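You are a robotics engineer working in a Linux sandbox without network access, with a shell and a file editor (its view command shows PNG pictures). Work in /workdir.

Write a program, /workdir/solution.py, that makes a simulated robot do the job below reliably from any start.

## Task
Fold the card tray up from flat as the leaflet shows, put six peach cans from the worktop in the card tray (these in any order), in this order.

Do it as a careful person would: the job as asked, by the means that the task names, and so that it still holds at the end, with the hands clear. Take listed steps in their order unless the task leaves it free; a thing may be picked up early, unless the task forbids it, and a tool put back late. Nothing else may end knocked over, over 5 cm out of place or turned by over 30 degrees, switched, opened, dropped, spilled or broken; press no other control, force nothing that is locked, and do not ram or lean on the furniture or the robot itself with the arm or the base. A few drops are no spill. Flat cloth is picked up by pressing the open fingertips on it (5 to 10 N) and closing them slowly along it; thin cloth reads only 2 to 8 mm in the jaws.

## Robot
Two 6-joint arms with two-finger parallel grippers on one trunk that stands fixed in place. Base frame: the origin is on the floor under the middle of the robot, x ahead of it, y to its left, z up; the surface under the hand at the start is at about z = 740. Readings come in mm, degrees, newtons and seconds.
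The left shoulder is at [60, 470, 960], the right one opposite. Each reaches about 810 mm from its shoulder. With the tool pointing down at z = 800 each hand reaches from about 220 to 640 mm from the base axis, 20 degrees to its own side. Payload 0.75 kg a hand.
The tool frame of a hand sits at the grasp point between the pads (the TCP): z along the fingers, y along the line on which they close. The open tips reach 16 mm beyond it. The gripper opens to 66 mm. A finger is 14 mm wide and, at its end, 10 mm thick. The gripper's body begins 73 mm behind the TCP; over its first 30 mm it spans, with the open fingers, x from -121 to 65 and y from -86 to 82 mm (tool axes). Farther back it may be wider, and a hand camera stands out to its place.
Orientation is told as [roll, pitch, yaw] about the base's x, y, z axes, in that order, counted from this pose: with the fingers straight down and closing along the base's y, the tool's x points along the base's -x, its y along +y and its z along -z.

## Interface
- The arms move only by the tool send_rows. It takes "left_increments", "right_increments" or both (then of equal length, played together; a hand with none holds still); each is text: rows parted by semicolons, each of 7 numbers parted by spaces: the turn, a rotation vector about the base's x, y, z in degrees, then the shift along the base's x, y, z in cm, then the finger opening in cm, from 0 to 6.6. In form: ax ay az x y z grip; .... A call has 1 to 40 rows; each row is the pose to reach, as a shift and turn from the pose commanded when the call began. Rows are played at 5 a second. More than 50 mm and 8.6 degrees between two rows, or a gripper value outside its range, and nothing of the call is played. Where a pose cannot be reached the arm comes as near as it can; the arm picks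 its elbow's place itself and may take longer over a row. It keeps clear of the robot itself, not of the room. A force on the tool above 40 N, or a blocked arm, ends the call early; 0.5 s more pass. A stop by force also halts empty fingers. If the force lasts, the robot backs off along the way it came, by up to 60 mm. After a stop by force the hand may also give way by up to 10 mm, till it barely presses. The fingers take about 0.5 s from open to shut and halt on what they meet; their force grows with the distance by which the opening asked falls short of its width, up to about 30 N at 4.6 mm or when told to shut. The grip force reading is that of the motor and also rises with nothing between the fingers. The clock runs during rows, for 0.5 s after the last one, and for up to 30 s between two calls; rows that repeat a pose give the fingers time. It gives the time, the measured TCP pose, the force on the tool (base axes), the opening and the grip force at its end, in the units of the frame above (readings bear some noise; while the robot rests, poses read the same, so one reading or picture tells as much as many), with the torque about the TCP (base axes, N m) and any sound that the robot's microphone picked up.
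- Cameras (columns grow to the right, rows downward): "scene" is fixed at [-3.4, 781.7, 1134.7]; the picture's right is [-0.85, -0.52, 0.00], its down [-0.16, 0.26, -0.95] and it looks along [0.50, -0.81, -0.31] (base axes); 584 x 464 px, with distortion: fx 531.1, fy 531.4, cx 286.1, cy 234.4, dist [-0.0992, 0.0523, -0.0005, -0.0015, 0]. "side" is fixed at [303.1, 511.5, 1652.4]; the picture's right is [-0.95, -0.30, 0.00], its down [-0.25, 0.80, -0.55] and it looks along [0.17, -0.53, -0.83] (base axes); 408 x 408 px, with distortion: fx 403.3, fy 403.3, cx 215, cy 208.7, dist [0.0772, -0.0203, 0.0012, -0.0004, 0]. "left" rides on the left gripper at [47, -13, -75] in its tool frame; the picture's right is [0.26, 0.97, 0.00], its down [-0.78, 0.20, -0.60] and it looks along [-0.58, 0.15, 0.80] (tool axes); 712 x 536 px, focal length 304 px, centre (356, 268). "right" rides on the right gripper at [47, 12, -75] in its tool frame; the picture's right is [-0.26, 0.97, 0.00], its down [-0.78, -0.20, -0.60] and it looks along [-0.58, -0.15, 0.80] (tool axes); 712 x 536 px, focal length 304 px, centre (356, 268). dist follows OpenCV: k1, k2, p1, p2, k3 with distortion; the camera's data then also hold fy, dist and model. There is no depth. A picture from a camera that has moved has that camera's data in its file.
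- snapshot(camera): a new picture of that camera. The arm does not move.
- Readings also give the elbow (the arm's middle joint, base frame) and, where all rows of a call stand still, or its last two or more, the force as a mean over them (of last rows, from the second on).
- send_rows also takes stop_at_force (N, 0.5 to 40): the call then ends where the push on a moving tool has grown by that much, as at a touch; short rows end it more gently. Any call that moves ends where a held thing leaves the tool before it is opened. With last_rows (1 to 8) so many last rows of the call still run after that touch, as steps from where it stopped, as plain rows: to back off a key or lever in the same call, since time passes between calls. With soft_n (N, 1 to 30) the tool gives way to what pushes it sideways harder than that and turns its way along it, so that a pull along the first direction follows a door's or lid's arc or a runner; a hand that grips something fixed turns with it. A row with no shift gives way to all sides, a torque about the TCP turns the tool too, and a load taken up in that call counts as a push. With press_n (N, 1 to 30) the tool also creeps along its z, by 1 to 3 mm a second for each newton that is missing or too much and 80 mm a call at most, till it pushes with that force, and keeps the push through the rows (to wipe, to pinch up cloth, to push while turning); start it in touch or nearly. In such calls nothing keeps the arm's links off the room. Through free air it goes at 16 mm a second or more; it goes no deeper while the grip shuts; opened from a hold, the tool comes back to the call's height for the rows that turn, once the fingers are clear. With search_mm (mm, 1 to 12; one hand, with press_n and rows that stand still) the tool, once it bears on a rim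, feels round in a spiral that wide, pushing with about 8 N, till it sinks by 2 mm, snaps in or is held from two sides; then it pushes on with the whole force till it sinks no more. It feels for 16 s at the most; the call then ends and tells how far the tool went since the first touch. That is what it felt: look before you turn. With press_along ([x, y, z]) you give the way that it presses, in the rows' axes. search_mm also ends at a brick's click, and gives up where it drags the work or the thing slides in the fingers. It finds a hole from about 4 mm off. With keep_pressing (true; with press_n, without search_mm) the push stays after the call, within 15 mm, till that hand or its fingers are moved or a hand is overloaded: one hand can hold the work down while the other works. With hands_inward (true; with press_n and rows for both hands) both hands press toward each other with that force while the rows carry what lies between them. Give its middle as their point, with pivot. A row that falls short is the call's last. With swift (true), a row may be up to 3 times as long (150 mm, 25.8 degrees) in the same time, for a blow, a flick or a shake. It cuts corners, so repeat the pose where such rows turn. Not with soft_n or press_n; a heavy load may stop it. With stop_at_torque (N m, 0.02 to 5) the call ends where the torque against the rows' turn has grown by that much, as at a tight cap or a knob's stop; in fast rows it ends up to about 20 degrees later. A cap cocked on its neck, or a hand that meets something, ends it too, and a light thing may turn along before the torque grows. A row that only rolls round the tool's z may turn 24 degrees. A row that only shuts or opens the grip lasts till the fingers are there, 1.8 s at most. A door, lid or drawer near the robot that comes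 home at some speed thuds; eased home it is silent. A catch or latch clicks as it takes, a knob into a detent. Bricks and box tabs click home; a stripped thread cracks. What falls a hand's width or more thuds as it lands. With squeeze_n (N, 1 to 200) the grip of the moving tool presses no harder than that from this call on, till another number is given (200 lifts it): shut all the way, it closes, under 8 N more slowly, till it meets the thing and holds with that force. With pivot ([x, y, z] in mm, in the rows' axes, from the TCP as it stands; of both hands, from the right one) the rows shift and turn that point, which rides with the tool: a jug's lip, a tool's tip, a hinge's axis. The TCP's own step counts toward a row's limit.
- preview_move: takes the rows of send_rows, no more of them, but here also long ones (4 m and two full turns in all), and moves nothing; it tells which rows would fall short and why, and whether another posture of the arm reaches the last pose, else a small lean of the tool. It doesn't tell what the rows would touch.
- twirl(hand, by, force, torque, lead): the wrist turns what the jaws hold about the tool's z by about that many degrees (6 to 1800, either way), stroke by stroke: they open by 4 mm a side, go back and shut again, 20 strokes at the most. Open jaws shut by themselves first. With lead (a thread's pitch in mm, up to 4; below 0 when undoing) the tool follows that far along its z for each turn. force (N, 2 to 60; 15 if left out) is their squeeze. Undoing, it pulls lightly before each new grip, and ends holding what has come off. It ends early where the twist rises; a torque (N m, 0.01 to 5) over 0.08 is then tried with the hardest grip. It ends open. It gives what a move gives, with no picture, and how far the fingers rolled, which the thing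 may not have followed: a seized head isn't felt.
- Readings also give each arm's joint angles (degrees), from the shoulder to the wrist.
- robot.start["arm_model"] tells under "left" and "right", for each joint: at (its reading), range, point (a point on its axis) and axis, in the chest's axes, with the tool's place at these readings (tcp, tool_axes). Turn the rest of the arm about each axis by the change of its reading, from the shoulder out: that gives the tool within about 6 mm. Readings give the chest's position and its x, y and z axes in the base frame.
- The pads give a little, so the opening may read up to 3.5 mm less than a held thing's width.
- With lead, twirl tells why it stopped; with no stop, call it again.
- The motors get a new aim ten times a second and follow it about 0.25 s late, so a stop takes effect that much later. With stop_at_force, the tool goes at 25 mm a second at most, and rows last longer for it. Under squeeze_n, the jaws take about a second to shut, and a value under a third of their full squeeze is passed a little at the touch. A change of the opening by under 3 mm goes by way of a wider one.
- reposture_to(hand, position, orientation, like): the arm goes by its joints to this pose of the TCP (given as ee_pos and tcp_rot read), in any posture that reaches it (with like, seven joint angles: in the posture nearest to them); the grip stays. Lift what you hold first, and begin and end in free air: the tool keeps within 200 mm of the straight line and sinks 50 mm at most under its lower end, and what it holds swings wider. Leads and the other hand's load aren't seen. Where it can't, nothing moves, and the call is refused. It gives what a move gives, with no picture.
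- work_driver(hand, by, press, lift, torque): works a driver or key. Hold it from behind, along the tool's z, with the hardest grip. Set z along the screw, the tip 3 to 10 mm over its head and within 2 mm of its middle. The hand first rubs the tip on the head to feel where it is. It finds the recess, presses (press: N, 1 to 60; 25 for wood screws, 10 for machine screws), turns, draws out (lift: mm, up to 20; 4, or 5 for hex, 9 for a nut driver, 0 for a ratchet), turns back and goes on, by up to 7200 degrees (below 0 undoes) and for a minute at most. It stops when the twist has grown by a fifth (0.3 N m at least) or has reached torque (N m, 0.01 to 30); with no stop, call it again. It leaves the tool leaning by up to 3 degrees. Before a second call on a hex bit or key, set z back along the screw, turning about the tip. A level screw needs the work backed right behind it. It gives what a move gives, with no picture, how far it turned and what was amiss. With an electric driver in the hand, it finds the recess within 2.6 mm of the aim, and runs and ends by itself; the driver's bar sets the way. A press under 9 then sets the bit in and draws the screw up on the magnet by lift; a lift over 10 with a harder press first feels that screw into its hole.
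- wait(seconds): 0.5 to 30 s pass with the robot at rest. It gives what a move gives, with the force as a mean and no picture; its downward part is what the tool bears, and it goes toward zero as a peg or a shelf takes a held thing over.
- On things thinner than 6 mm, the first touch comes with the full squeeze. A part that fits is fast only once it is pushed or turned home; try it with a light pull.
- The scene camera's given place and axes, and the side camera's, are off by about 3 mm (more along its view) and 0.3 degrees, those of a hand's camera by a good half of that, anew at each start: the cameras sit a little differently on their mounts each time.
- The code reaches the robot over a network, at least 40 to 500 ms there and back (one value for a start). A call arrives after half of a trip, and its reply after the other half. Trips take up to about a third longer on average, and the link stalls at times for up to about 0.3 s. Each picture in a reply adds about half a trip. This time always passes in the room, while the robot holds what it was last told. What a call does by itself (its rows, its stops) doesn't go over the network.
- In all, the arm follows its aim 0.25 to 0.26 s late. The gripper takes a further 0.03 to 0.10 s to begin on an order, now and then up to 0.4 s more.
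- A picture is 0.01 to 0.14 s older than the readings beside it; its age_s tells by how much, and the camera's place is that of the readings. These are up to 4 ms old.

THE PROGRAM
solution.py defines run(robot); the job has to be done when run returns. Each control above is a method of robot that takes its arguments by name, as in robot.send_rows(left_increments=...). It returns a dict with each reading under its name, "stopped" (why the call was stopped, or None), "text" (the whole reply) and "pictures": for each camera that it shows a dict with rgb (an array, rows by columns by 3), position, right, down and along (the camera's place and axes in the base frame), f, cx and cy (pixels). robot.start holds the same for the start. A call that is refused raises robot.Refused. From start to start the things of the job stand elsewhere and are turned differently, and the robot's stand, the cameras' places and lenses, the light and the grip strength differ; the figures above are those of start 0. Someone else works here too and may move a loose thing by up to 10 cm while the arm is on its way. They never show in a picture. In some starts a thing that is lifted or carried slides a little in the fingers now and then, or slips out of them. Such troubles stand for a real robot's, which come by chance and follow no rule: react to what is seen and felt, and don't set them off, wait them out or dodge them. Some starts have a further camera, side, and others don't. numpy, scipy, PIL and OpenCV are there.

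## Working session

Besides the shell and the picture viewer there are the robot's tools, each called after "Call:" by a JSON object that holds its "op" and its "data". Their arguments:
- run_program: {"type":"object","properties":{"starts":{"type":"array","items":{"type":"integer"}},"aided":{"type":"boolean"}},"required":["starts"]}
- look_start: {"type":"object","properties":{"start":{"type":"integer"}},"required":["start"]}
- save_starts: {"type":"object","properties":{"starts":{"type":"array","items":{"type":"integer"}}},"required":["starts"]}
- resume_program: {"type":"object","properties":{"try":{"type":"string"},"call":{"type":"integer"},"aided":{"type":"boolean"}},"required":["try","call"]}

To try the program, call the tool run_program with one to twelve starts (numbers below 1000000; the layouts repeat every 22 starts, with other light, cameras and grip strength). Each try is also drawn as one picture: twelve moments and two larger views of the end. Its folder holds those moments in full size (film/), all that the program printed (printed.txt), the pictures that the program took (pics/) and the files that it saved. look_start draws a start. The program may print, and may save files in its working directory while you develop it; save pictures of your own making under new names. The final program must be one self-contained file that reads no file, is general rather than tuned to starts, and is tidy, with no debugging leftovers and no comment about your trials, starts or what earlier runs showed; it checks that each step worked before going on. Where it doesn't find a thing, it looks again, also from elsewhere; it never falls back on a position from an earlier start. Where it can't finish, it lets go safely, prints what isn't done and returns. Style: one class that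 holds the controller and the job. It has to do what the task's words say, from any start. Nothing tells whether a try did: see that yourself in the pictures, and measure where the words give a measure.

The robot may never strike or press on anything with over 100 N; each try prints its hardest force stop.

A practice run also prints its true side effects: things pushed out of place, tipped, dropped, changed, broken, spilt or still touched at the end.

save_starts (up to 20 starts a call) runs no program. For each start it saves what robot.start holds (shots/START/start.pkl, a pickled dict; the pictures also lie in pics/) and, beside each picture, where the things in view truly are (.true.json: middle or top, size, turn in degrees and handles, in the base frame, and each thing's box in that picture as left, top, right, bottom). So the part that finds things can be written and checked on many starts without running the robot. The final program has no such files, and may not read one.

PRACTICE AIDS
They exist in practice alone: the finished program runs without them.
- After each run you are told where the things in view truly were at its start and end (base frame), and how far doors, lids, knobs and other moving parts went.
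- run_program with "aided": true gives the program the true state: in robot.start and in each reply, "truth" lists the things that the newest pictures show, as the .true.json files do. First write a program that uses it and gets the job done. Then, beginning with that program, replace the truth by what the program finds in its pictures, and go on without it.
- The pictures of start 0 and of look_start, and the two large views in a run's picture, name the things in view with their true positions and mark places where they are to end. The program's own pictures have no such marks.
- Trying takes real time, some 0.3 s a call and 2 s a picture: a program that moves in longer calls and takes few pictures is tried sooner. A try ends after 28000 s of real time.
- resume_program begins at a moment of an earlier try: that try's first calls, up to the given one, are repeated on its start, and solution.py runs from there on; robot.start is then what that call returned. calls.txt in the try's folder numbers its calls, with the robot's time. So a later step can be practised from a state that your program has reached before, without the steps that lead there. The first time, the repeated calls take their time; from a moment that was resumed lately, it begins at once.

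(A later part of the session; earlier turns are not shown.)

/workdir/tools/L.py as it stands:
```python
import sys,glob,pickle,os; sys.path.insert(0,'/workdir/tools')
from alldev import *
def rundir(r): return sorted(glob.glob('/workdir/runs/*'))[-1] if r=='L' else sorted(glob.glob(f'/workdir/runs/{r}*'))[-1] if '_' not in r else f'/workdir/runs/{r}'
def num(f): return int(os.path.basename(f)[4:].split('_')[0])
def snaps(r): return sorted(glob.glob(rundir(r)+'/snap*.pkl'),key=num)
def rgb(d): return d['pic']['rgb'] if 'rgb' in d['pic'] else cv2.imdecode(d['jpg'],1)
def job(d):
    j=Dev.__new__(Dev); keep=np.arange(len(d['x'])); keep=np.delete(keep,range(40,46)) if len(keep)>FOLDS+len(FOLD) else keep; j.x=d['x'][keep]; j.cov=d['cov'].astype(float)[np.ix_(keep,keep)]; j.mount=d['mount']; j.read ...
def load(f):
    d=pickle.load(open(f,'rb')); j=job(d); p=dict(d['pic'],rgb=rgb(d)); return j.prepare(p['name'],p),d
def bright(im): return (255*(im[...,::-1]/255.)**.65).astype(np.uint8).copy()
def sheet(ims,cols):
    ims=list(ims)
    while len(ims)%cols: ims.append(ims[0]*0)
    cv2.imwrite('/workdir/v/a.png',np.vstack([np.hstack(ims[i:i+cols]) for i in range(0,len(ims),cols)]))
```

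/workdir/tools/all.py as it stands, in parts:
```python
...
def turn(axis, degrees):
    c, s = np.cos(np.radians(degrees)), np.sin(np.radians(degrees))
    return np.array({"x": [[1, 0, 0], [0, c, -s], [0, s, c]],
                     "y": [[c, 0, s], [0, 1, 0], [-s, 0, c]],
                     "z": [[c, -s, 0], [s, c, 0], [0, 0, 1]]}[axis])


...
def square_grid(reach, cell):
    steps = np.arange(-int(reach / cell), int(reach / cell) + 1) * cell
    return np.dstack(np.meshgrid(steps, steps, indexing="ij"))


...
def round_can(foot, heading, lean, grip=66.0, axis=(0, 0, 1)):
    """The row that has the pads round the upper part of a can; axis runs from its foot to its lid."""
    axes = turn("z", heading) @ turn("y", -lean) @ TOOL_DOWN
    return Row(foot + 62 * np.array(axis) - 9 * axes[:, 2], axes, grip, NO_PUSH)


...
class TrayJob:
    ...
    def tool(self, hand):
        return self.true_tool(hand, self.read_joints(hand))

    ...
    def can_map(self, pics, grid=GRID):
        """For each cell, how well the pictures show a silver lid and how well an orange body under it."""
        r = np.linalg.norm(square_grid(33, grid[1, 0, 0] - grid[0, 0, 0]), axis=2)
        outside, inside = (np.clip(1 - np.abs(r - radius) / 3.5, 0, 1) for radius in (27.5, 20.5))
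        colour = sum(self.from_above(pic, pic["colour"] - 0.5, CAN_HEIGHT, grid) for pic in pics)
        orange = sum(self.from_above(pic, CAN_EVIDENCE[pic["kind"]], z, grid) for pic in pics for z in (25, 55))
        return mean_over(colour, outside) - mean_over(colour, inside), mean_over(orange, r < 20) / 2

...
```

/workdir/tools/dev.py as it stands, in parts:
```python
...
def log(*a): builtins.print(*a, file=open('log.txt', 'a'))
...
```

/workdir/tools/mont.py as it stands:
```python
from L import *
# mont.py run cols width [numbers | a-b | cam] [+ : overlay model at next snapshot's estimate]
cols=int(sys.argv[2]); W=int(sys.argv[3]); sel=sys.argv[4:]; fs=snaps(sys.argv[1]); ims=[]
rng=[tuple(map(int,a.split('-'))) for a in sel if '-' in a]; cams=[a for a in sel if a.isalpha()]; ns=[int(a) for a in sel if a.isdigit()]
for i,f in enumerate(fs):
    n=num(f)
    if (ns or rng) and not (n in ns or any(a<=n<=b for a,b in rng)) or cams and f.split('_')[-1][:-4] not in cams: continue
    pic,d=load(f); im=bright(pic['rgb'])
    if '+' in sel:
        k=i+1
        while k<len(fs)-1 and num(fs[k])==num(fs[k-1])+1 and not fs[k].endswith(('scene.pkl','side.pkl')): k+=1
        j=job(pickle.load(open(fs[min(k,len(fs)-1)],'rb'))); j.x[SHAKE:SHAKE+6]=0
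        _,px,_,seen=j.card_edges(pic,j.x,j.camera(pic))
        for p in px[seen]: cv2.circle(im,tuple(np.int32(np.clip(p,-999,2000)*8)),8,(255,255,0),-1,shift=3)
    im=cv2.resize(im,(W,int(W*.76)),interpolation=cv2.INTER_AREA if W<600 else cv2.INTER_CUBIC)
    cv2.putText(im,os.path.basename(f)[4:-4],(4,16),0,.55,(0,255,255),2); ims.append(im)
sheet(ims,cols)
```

```bash
cd /workdir; grep -v STATE runs/061_start118/log.txt | awk '/== raise_wall/{f=1} /== crack_end/{f=0} f' | grep -v "shut\|pinch\|place" | cut -c1-160 | tail -32; grep -h " held " runs/0[56][569]*/log.txt runs/061*/log.txt | sed 's/.*held//' | cut -c1-90 | awk '{print $1,$2,$(NF-2),$(NF-1),$NF}' | tr '\n' ';' | cut -c1-2600; cd tools; python mont.py 061_start114 3 420 196 197 201 206 211 212
```

```text
   87 148 r(21,-52,37) lag(1,-2,-5) F18 g40 | 410,-17,2  W+144 E+--20
   89 held r(14,-52,26) lag(8,-3,6) F12 g40 | 409,-17,2  W+160 E+--74
94 look True at 403,-9,2 err [-2.1  1.8 -0.3 -0.2] W+96/95 E++-42/-42 E+--43/-42
94 == crack_wall (-1,)
98 look True at 403,-9,2 err [-2.2  1.9 -0.3 -0.2] W+96 E++-42 E+--43
111 look True at 408,-9,2 err [-1.4  1.5 -0.2  0.2] W+96/95 W-4 E++-42/-42 E+--43/-42
111 == crack_wall (-1,)
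115 look True at 407,-9,2 err [-1.6  1.6 -0.2  0.2] W+96 W-4/4 E++-42 E+--43
129 look True at 414,-9,2 err [-1.9  1.7 -0.2  0.4] W+96/95 W-12 E++-42/-42 E+--43
129 == crack_wall (-1,)
133 look True at 414,-9,2 err [-2.   1.7 -0.2  0.4] W+96 W-12/13 E++-42 E+--43
147 look True at 420,-9,3 err [-1.8  2.3 -0.2  0.6] W+96 W-17/20 E++-42/-42 E+--43
147 == raise_wall (-1, 'left')
151 look True at 420,-9,3 err [-1.9  2.1 -0.2  0.6] W+96/95 W-18/20 E++-42 E+--43/-42
   154 braced r(17,-19,7) lag(1,-1,-2) F24 g34 l(-93,18,14) lag(-2,-0,0) F10 g66 | 422,-10,2  W+95 W-20 E+--42
   156 50 l(-78,18,37) lag(-3,-0,1) F7 g62 | 422,-11,2  W-51
   158 90 l(-55,17,51) lag(-3,0,-1) F12 g41 | 422,-11,2  W-94
   160 130 l(-29,18,40) lag(-1,0,1) F11 g40 | 422,-11,2  W-133
  ?? 160 hand gap 5
   162 148 l(-24,17,35) lag(2,1,-3) F20 g41 | 422,-11,2  W-144 E-+-18 E---18
   164 held l(-22,16,31) lag(-0,2,0) F11 g41 | 422,-11,2  W-148 E-+-34 E---34
169 look True at 413,-14,2 err [-1.6  1.9 -0.2  0.2] W+96 W-89/88 E++-42/-42 E-+-16/-17 E+--43/-42 E---5/-17
169 == turn_ears (1,)
173 look True at 413,-14,2 err [-1.5  1.9 -0.2  0.2] W+96/95 W-89/88 E++-42/-42 E-+-16/-17 E+--43 E---5
   177 ear l(40,80,31) lag(-2,-0,-3) F8 g0 | 413,-15,3  W+91 W-88 E++149 E---17
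   182 ear l(-45,80,32) lag(4,-0,-0) F7 g0 | 413,-15,3  W+90 W-90 E++88 E-+146
188 look True at 410,-14,3 err [-1.7  2.6 -0.2  0. ] W+90 W-86/86 E++89/88 E-+86/85 E+--43 E---5/-17
188 == turn_ears (-1,)
192 look True at 410,-15,3 err [-1.7  2.4 -0.2  0. ] W+90/90 W-86/86 E++89/88 E-+86/85 E+--43 E---5
   196 ear r(43,-81,33) lag(-2,1,-2) F8 g0 | 412,-17,3  W+91 W-86 E-+85 E+-146
   201 ear r(-45,-79,32) lag(2,-1,2) F7 g0 | 412,-17,3  W+89 W-88 E+-86 E--149
207 look True at 408,-12,3 err [-1.1  2.7 -0.2  0.1] W+90 W-84/83 E++89/88 E-+86/85 E+-87/86 E--88/87
r(14,-53,26) lag(7,-2,5) 431,-3,2 W+158 E+--69;r(-21,-17,32) lag(-1,-1,-0) W-146 E-+-28 E---28;l(19,52,33) lag(3,3,-2) 406,25,-9 W+147 E++-29;r(-22,-17,31) lag(0,-1,0) W-147 E-+-28 E---28;r(16,-53,25) lag(5,-2,6) 434,-1,0 W+159 E+--73;r(-21,-17,33) lag(-1,-1,-1) W-147 E-+-28 E---28;r(14,-53,26) lag(8,-2,6) 394,-32,-5 W+159 E+--72;l(-21,16,32) lag(-0,2,-0) W-148 E-+-35 E---35;r(14,-53,27) lag(7,-2,5) 411,-5,-3 W+158 E+--70;r(-21,-16,32) lag(-1,-2,-1) W-148 E-+-35 E---35;r(16,-52,32) lag(5,-3,-0) 422,-36,7 W+149 E+--36;l(-22,17,32) lag(0,1,-0) W-148 E-+-31 E---31;thing left the measured one'];thing left the measured one;l(14,52,27) lag(8,3,5) 396,38,-7 W+157 E++-67;r(-23,-17,31) lag(1,-1,1) W-149 E-+-37 E---37;r(16,-52,31) lag(6,-3,1) 407,-35,10 W+151 E+--46;l(-21,17,31) lag(-1,1,1) W-149 E-+-39 E---39;r(13,-53,26) lag(8,-2,6) 435,-6,-1 W+159 E+--71;r(-22,-16,31) lag(-0,-2,0) W-149 E-+-37 E---37;thing left the measured one'];thing left the measured one;l(14,52,26) lag(8,3,6) 408,36,0 W+159 E++-73;r(-21,-17,32) lag(-1,-1,-1) W-148 E-+-32 E---32;thing left the measured one'];thing left the measured one;r(14,-52,27) lag(7,-3,4) 416,-2,-2 W+156 E+--65;r(-22,-17,30) lag(-0,-1,2) W-151 E-+-46 E---46;r(15,-54,27) lag(6,-1,5) 394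,-14,-4 W+156 E+--64;l(-22,16,31) lag(0,1,1) W-149 E-+-39 E---39;thing left the measured one'];thing left the measured one;r(14,-52,25) lag(8,-3,6) 389,-36,2 W+159 E+--72;l(-22,17,30) lag(-0,1,1) W-150 E-+-41 E---41;l(13,52,27) lag(9,3,5) 404,14,-1 W+158 E++-70;r(-21,-17,31) lag(-1,-1,0) W-147 E-+-29 E---29;thing left the measured one'];thing left the measured one;thing left the measured one'];thing left the measured one;r(14,-52,25) lag(8,-3,6) 415,1,1 W+160 E+--74;r(-22,-17,31) lag(-0,-1,0) W-149 E-+-36 E---36;r(-17,-19,27) lag(-3,1,3) W-160 E-+-75 E---75;r(16,-55,28) lag(6,-0,4) 376,-25,-4 W+155 E+--58;l(-22,17,31) lag(-0,1,0) W-148 E-+-35 E---35;thing left the measured one'];thing left the measured one;thing left the measured one'];thing left the measured one;thing left the measured one'];thing left the measured one;thing left the measured one'];thing left the measured one;thing left the measured one'];thing left the measured one;thing left the measured one'];thing left the measured one;thing left the measured one'];thing left the measured one;r(14,-52,26) lag(8,-3,6) 390,-35,6 W+159 E+--72;l(-20,18,30) lag(-2,-0,2) W-152 E-+-50 E---50;l(13,52,26) lag(8,3,6) 418,11,1 W+159 E++-72;r(-22,-17,31) lag(-0,-1,0) W-148 E-+-34 E---34;r(14,-52,26) lag(8,-3,6) 409,-17,2 W+160 E+--74;l(-22,16,31) lag(-0,2,0) W-148 E-+-34 E---34;thing left the mea
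```

View /workdir/v/a.png

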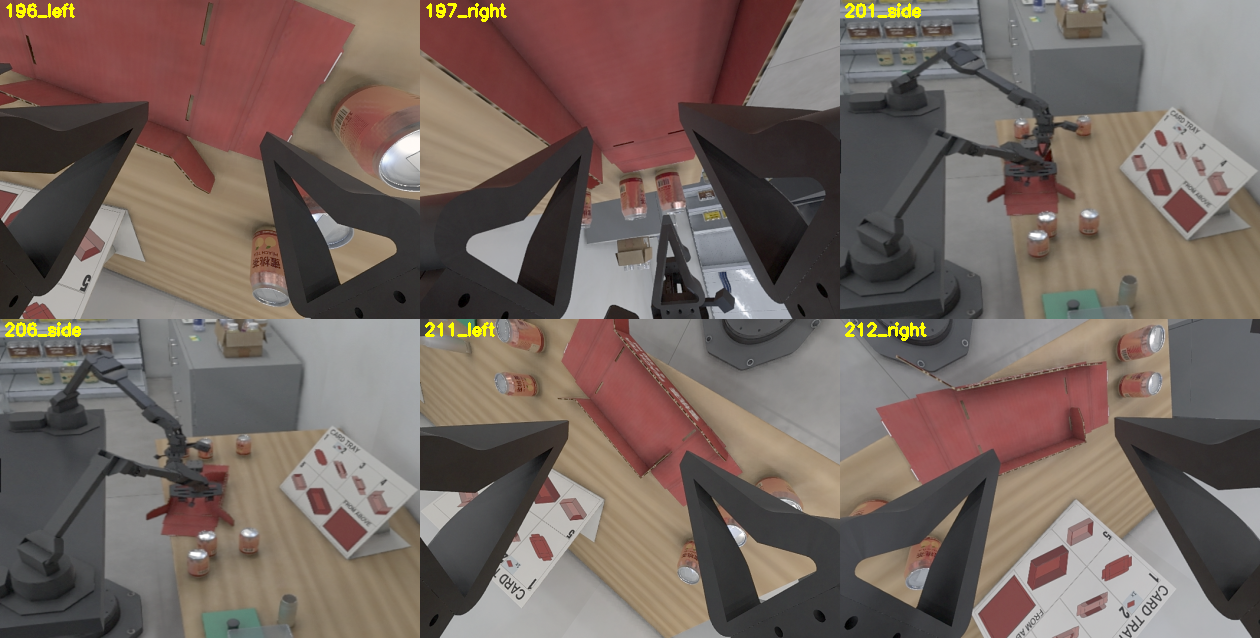

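```bash
cd /workdir; cat > tools/shift.py <<'E'
import sys,glob,re,numpy as np
from collections import defaultdict
for pre in sys.argv[1:]:
    D=defaultdict(list)
    for f in sorted(glob.glob(f'/workdir/runs/{pre}*/log.txt')):
        step=None; last=None; bad=False; prev=None
        for l in open(f):
            m=re.search(r'look .*at (\S+) err \[([^\]]*)\]',l)
            if m:
                e=[float(v) for v in m[2].split()]; last=np.array([float(v) for v in m[1].split(',')])-[e[0],e[1],e[3]]
            if 'INTERR' in l: bad=True
            m=re.search(r'== (\w+) (\(-?1)?',l)
            if m:
                if step: D[step].append(f'{np.linalg.norm((last-prev)[:2]):.0f}'+'!'*bad)
                step=m[1]+(m[2] or '' if 'crack_wall' in m[1] else ''); prev=last; bad=False
    for k,v in D.items():
        if k[:4] not in('drag','pack','stan'): print(pre,k,' '.join(v[:40]))
E
python tools/shift.py 056 061; grep -v STATE runs/061_start116/log.txt | awk '/^547 ==/{f=1} f' | head -24 | cut -c1-220;  grep -v STATE runs/061_start121/log.txt | sed -n 3,14p | cut -c1-160
```

```text
056 crack_wall(1 1 2 1 1 1 1 0 1 2 1 2 1 0 1 1 1 2 1 2 0
056 raise_wall 9 10 9 9 10 9 9 10 9 10 10 9 8 9 8 8 9 10 9 10
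056 crack_wall(-1 3 3 4 3! 6 3 2! 3 3 5 5 2! 3 4! 4 4 4 6 4 2! 3! 3! 5
056 turn_ears 3 3 4 3 2 4 3 2 1 4 4 4 5 3 3 3 3 2 4 3
056 crack_end 2 1 3 4 1 4 4 2 2 1 1 2 2 3 0 2 3 2 2 5
056 raise_end 4 3 4 4 4 4 3 3 3 4 7 2 3 4 4 1 2 5 3 3
056 roll_end 3 5 5 5 4 5 3 2 4 6 3 2 1 4 3 3 4 5 4 5
061 crack_wall(1 2 8 1 6 3 1 7 2 1 8 3 8 1 7 1 10 0 2 8
061 raise_wall 7 9 9 10! 8 8 7 9 7 10 8 9 9 10 9 7 9 9
061 crack_wall(-1 9 8 6 7 6 6 5 7 4 7 6 7 7 6 8 6 4 8 7
061 turn_ears 23 3 2 4 2 4 6 3 3 3 19! 11 2 3 1 4 4 4
061 crack_end 17 4 16 5 16 13 16 15 12 9 11 11 16 12 17 6 12 12
061 raise_end 4 1 21! 23! 20! 20! 19! 24! 25! 23! 21! 20! 24! 4 3 5 2 4 2 4 3 3 6 5 3 3 3
061 roll_end 6 3 3 0 2 1! 2! 2 2! 1 8! 2 2! 9! 10! 2 4 3 4 1 7 8! 238 9 5 9! 4 8! 8! 9! 7! 11! 3 2 3 3 7 2 6
547 == pack_can (array([603. , 240. , 740.1]),)
547 plan left [603.  240.  740.1] (-37, 66) 14 -23 -44 20
   552 grip l(235,344,57) lag(-3,-4,-1) F2 g0 | 405,-110,5  
552 INTERRUPTED the fingers missed the can
560 look True at 402,-116,4 err [-3.1 -5.9  0.1 -0.5] W+89 W-88 E++90 E-+88/90 O+85/90 T+90/89 I+90/90 E+-87 E--87/90 O-94/90 T-90/89 I-90/90
572 fallen 2.42 55 [558. 204.]
572 cans 369,-117(-4,-1) 369,-186(-4,-3) 441,-108(-2,-1) 441,-177(-4,-2) 438,-51(-2,-5) | odd [556.0, 202.0, 767.0] tilt 90
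572 == stand_up (array([558. , 204. , 766.6]),)
574 fallen 0.94 55 [555. 198.]
574 stand [9, 13, 13] [564.7 366.8 804.6]
   578 grip l(188,314,22) lag(-1,-1,-2) F8 g54 | 405,-110,5  
   580 up l(187,314,135) lag(-0,-1,1) F5 g54 | 405,-110,5  
   588 down 0 l(209,457,65) lag(-1,-0,-5) F9 g53 | 405,-110,5  
593 look True at 402,-116,4 err [-3.1 -5.8  0.1 -0.5] W+89 W-88 E++90 E-+88/90 O+85/90 T+90/89 I+90/90 E+-87 E--87/90 O-94/90 T-90/89 I-90/90
599 cans 573,363(-5,-2) 369,-117(-4,-1) 369,-186(-4,-3) 441,-111(-2,-4) 441,-177(-4,-2) 438,-51(-2,-5)
599 == pack_can (array([573. , 363. , 740.1]),)
599 plan left [573.  363.  740.1] (-37, 66) 14 28 -44 20
   604 grip l(213,465,55) lag(-1,-1,1) F5 g52 | 405,-110,5  
   606 up l(213,464,172) lag(-1,-1,-0) F5 g52 | 405,-110,5  
609 look True at 402,-116,4 err [-3.2 -5.8  0.1 -0.5] W+89/88 W-88/90 E++90 E-+88/90 O+85/90 T+90/89 I+90/90 E+-87 E--87 O-94 T-90/89 I-90/90
   610 over l(-37,65,176) lag(2,-0,-3) F11 g52 | 405,-110,5  
   617 down 0 l(-36,64,59) lag(1,0,-1) F7 g52 | 405,-110,5  
622 look True at 402,-116,4 err [-3.  -5.7  0.1 -0.5] W+89 W-88 E++90 E-+88/90 O+85/90 T+90/89 I+90/90 E+-87 E--87/90 O-94/90 T-90/89 I-90/90
628 cans 369,-117(-4,-1) 360,-54(-3,-3) 369,-186(-4,-3) 441,-108(-2,-1) 441,-177(-4,-2) 438,-51(-2,-5)
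25 cans 456,-348(-1,-3) 597,-381(0,-4) 450,237(5,-4) 666,189(2,-4) 369,-306(0,-2) 354,246(-1,-7)
25 place [402. -30.   0.] 10 -86 edge 285.0
25 == drag_flat (array([402., -30.,   0.]),)
29 look True at 499,-79,29 err [ 1.6 -2.8 -0.4 -0.6] 
   32 dragged r(-105,79,6) lag(-0,3,-2) F8 g0 | 418,-30,27  
37 look True at 418,-33,27 err [ 1.2 -3.2 -0.4  0.2] 
37 INTERRUPTED the tray has moved
45 look True at 418,-32,27 err [ 1.3 -2.2 -0.4  0.1] 
45 place [402. -30.   0.] 11 -58 edge 285.0
45 == drag_flat (array([402., -30.,   0.]),)
49 look True at 418,-32,27 err [ 1.3 -2.2 -0.4  0.1] 
   52 dragged r(-48,-21,6) lag(1,3,-2) F10 g0 | 403,-29,27  
```

```bash
cd /workdir/tools; python mont.py 061_start116 3 420 546 549 552 558 559 560; python - <<'E'
from L import *
for f in snaps('061_start116'):
    if 543<=num(f)<=560:
        d=pickle.load(open(f,'rb')); print(os.path.basename(f),[(t['centre'],t.get('tilt')) for t in d['raw'] if t['name']=='peach can' and t['centre'][1]>100])
E
sed -n '547,553p' ../runs/061_start116/calls.txt
```

```text
snap543_left.pkl [([609.0, 246.0, 785.0], 0)]
snap544_right.pkl [([609.0, 246.0, 785.0], 0)]
snap546_left.pkl [([609.0, 246.0, 785.0], 0)]
snap547_right.pkl [([609.0, 246.0, 785.0], 0)]
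snap549_left.pkl [([609.0, 246.0, 785.0], 0)]
snap552_side.pkl [([556.0, 202.0, 767.0], 90)]
snap558_scene.pkl [([556.0, 202.0, 767.0], 90)]
snap559_left.pkl [([556.0, 202.0, 767.0], 90)]
snap560_right.pkl [([556.0, 202.0, 767.0], 90)]
547 1293.2 s snapshot
548 1299.4 s send_rows
549 1299.7 s snapshot
550 1302.9 s send_rows
551 1305.0 s send_rows
552 1305.3 s snapshot
553 1307.3 s send_rows
```

View /workdir/v/a.png

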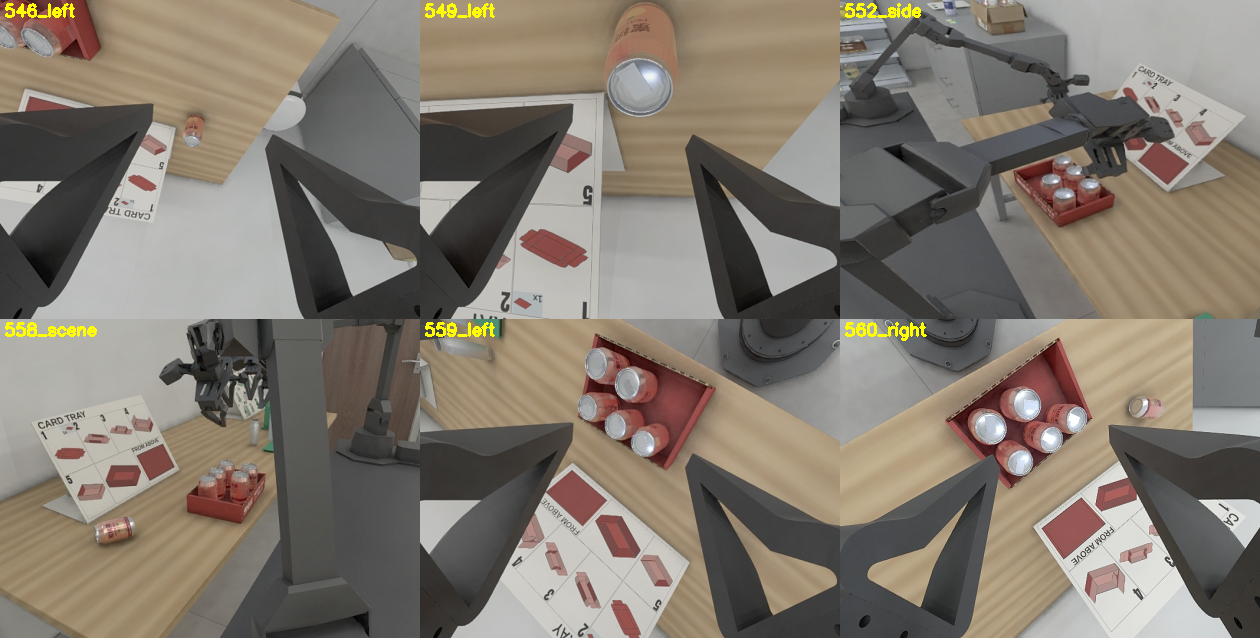

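```bash
cd /workdir/tools; cat > t_pick.py <<'E'
from L import *
import re
for r in sorted(sum((glob.glob(f'/workdir/runs/{p}*') for p in sys.argv[1:]),[])):
    T=open(r+'/log.txt').read(); out=[]
    for m in re.finditer(r'^(\d+) plan (\w+) \[([^\]]*)\] \(.*\) \S+ (\S+) \S+ (\d+)\n +(\d+) grip',T,re.M):
        n=int(m[1]); h=m[2]; foot=np.array(m[3].split(),float); hd=float(m[4]); lean=float(m[5])
        f=[f for f in snaps(os.path.basename(r)) if n<num(f)<int(m[6]) and h in f][-1]; pic,d=load(f); j=job(d)
        off=square_grid(60,1.); lid,_=j.can_map([pic],foot[:2]+off); lid[np.linalg.norm(off,axis=2)>22]=0
        p=foot[:2]+off[np.unravel_index(lid.argmax(),lid.shape)]
        t=min((np.array(t['centre'][:2]) for t in d['raw'] if t['name']=='peach can'),key=lambda c:np.linalg.norm(c-p))
        side=turn('z',hd)[:2,1]
        g=pickle.load(open(glob.glob(f'{r}/snap{int(m[6]):03d}_*')[0],'rb')); k=job(g); tp=k.tool(h)[0]; want=round_can(np.append(p,foot[2]),hd,lean).p
        t2=[np.array(t['centre'][:2]) for t in g['raw'] if t['name']=='peach can']; t2=min(t2,key=lambda c:np.linalg.norm(c-t)) if t2 else t*np.nan
        out.append(f'{h[0]} see{(p-t)@side:+.0f} arm{(tp-want)[:2]@side:+.0f} shove{(t2-t)@side:+.0f}' if np.linalg.norm(t2-t)<80 else f'{h[0]} see{(p-t)@side:+.0f} arm{(tp-want)[:2]@side:+.0f} ?')
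    print(r[-3:],' | '.join(out))
E
python t_pick.py 056 059 061
```

```text
101 r see+3 arm-1 shove-1 | l see+2 arm-0 shove+0 | r see+0 arm-1 shove-2 | l see+2 arm-0 shove+0 | r see+2 arm-1 shove-1 | l see+2 arm-1 shove-1
102 l see+2 arm-0 shove-1 | r see-4 arm-1 shove-2 | l see-5 arm+2 shove+3 | r see+3 arm-3 shove-3 | r see-4 arm+0 shove+1 | l see+1 arm+1 shove+0
103 r see-3 arm-0 shove+0 | r see-4 arm+0 shove+0 | l see-4 arm+2 shove+1 | r see-3 arm-0 shove+1 | l see-4 arm+3 shove+3 | r see-4 arm+0 shove+1 | l see-0 arm+0 shove+0
105 r see-1 arm-0 shove+0 | l see+1 arm-1 shove-1 | l see+1 arm+1 shove+1 | r see+1 arm-2 shove-1 | r see-1 arm+0 shove+1 | l see+1 arm+0 shove+0
106 l see+2 arm-0 shove-1 | r see-2 arm-1 shove+0 | r see-2 arm-0 shove+0 | l see+2 arm+1 shove+1 | r see-2 arm-0 shove+0 | l see+1 arm+1 shove+0
108 l see+7 arm+1 shove+1 | r see+2 arm+1 shove+0 | l see-8 arm-0 shove+0 | r see+3 arm+0 shove+0 | r see+3 arm+0 shove-1 | l see+0 arm-0 shove+0 | l see+0 arm-0 shove-1
109 l see-2 arm+3 shove+3 | r see-2 arm+0 shove+1 | l see-2 arm+1 shove+2 | r see-5 arm+1 shove+2 | r see-2 arm-0 shove-1 | l see+4 arm+1 shove+1 | l see+4 arm+1 shove+1
110 r see+3 arm-1 shove-1 | l see+2 arm-1 shove-1 | r see+3 arm+1 shove+1 | l see+3 arm+0 shove+1 | l see+3 arm+0 shove+1 | r see-1 arm-1 shove-2
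111 r see-3 arm-1 shove-2 | l see-4 arm-1 shove-1 | l see-5 arm-1 shove-1 | l see+8 arm+1 shove+1 | r see+4 arm+0 shove+2 | l see+1 arm-0 shove+0 | r see+3 arm-0 shove+0
112 l see+0 arm-1 shove+0 | r see-3 arm+0 shove+1 | r see-4 arm-1 shove+0 | l see-0 arm-0 shove+0 | l see+3 arm+1 shove+1 | r see-4 arm-1 shove-1
113 r see+1 arm-2 shove-3 | l see+1 arm+1 shove+0 | r see+0 arm-1 shove+1 | l see+2 arm+1 shove+1 | l see+2 arm+1 shove+1 | r see-1 arm-1 shove+0
114 
115 
116 r see+2 arm-1 shove-1 | l see+0 arm+2 shove+2 | r see-1 arm-1 shove-1 | l see-2 arm-0 shove+0 | r see-3 arm-1 shove-2 | l see-4 arm+4 shove-61 | l see-1 arm+1 shove+1
117 l see+7 arm+2 shove+1 | r see+3 arm-0 shove+1 | l see+8 arm+1 shove+1 | r see+3 arm-0 shove+0 | r see+4 arm-0 shove+0 | l see+2 arm+0 shove+1
118 
119 r see-1 arm-2 shove-1 | l see-1 arm-0 shove-1 | r see-1 arm-1 shove+1 | l see-1 arm-0 shove+0 | l see+0 arm-1 shove+0 | r see+1 arm-1 shove-2
120 r see-1 arm-0 shove+0 | l see+4 arm-2 shove-1 | r see-1 arm+1 shove+3 | l see-3 arm+1 shove+0 | l see+4 arm+0 shove+0 | r see-2 arm-1 shove-1
121 l see-1 arm+1 shove+2 | r see-1 arm+2 shove+2 | l see-2 arm+1 shove+1 | r see-1 arm+2 shove+1 | r see-1 arm-2 shove+0 | l see-0 arm+0 shove-1
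```

```bash
cd /workdir; grep -B3 "INTERR" runs/061_start115/log.txt | grep -v "INTERR" | cut -c1-130 | sed -n 4,30p; grep -h "held thing" runs/056*/log.txt | grep -v INTERR | wc -l;  grep -B3 -h "held thing" runs/056_start103/log.txt runs/056_start108/log.txt| cut -c1-140 | head -12
```

```text
--
   454 130 r(-0,-105,29) lag(-0,7,7) F9 g35 | 398,59,0  
   456 180 r(2,-109,22) lag(-2,-1,-4) F13 g11 | 399,59,1  
  !! 457 ['stopped in row 4 (right hand): the held thing left the tool; the commanded pose is now the measured one']
--
   475 130 r(0,-104,26) lag(-0,8,7) F9 g38 | 398,60,1  
   477 180 r(2,-109,21) lag(-2,-1,-4) F13 g10 | 399,61,1  
  !! 478 ['stopped in row 3 (right hand): the held thing left the tool; the commanded pose is now the measured one']
--
   533 130 r(0,-104,30) lag(-0,6,7) F10 g35 | 400,61,2  
   535 180 r(3,-108,24) lag(-3,-2,-5) F14 g10 | 400,62,2  
  !! 536 ['stopped in row 3 (right hand): the held thing left the tool; the commanded pose is now the measured one']
--
   591 130 r(0,-105,30) lag(-0,7,7) F11 g35 | 400,63,3  
   593 180 r(3,-109,26) lag(-3,-1,-8) F11 g10 | 400,64,3  
  !! 594 ['stopped in row 2 (right hand): the held thing left the tool; the commanded pose is now the measured one']
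--
   649 130 r(2,-105,30) lag(-2,7,7) F11 g35 | 404,73,3  
   651 180 r(4,-108,26) lag(-4,-2,-7) F14 g10 | 404,74,3  
  !! 652 ['stopped in row 4 (right hand): the held thing left the tool; the commanded pose is now the measured one']
--
   668 up r(-0,-96,51) lag(0,1,-1) F9 g44 | 404,75,3  
   670 130 r(1,-104,26) lag(-1,8,7) F10 g39 | 404,75,3  
  !! 671 ['stopped in row 5 (right hand): the held thing left the tool; the commanded pose is now the measured one']
--
   687 up r(0,-96,51) lag(-0,0,-2) F9 g44 | 409,83,3  
   689 130 r(1,-104,28) lag(-1,8,5) F12 g37 | 409,83,3  
4
348 == pack_can (array([ 312. , -384. ,  739.9]),)
348 plan right [ 312.  -384.   739.9] (37, 0) 14 19 47 0
   353 grip r(-83,-316,53) lag(3,1,3) F2 g52 | 394,-69,0  
  !! 354 ['stopped in row 7 (right hand): the held thing left the tool; the commanded pose is now the measured one']
354 INTERRUPTED stopped in row 7 (right hand): the held thing left the tool; the commanded pose is now the measured one
--
501 == pack_can (array([654. , 252. , 739.9]),)
501 plan left [654.  252.  739.9] (-37, 66) 13 -20 -48 20
   506 grip l(250,308,58) lag(-0,0,-1) F7 g52 | 412,-61,0  
  !! 507 ['stopped in row 8 (left hand): the held thing left the tool; the commanded pose is now the measured one']
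507 INTERRUPTED stopped in row 8 (left hand): the held thing left the tool; the commanded pose is now the measured one
```

```bash
cd /workdir; ls; cat mk.sh; wc -l src/*.py
```

```text
exp
mk.sh
old
pics
runs
shots
solution.py
src
start0
tools
v
#!/bin/bash
# ./mk.sh exp/x.py -> dev build;  ./mk.sh final -> the tidy program
cd /workdir; cat src/?_*.py > tools/all.py; cat tools/all.py tools/dev.py > tools/alldev.py
if [ "$1" = final ]; then grep -vE '^ *self\.note(_state)?\(' tools/all.py > solution.py; else cat tools/alldev.py "$1" > solution.py; fi
  391 src/a_head.py
  164 src/b_move.py
  300 src/c_see.py
  340 src/d_fold.py
  126 src/e_pack.py
  154 src/f_job.py
 1475 total
```

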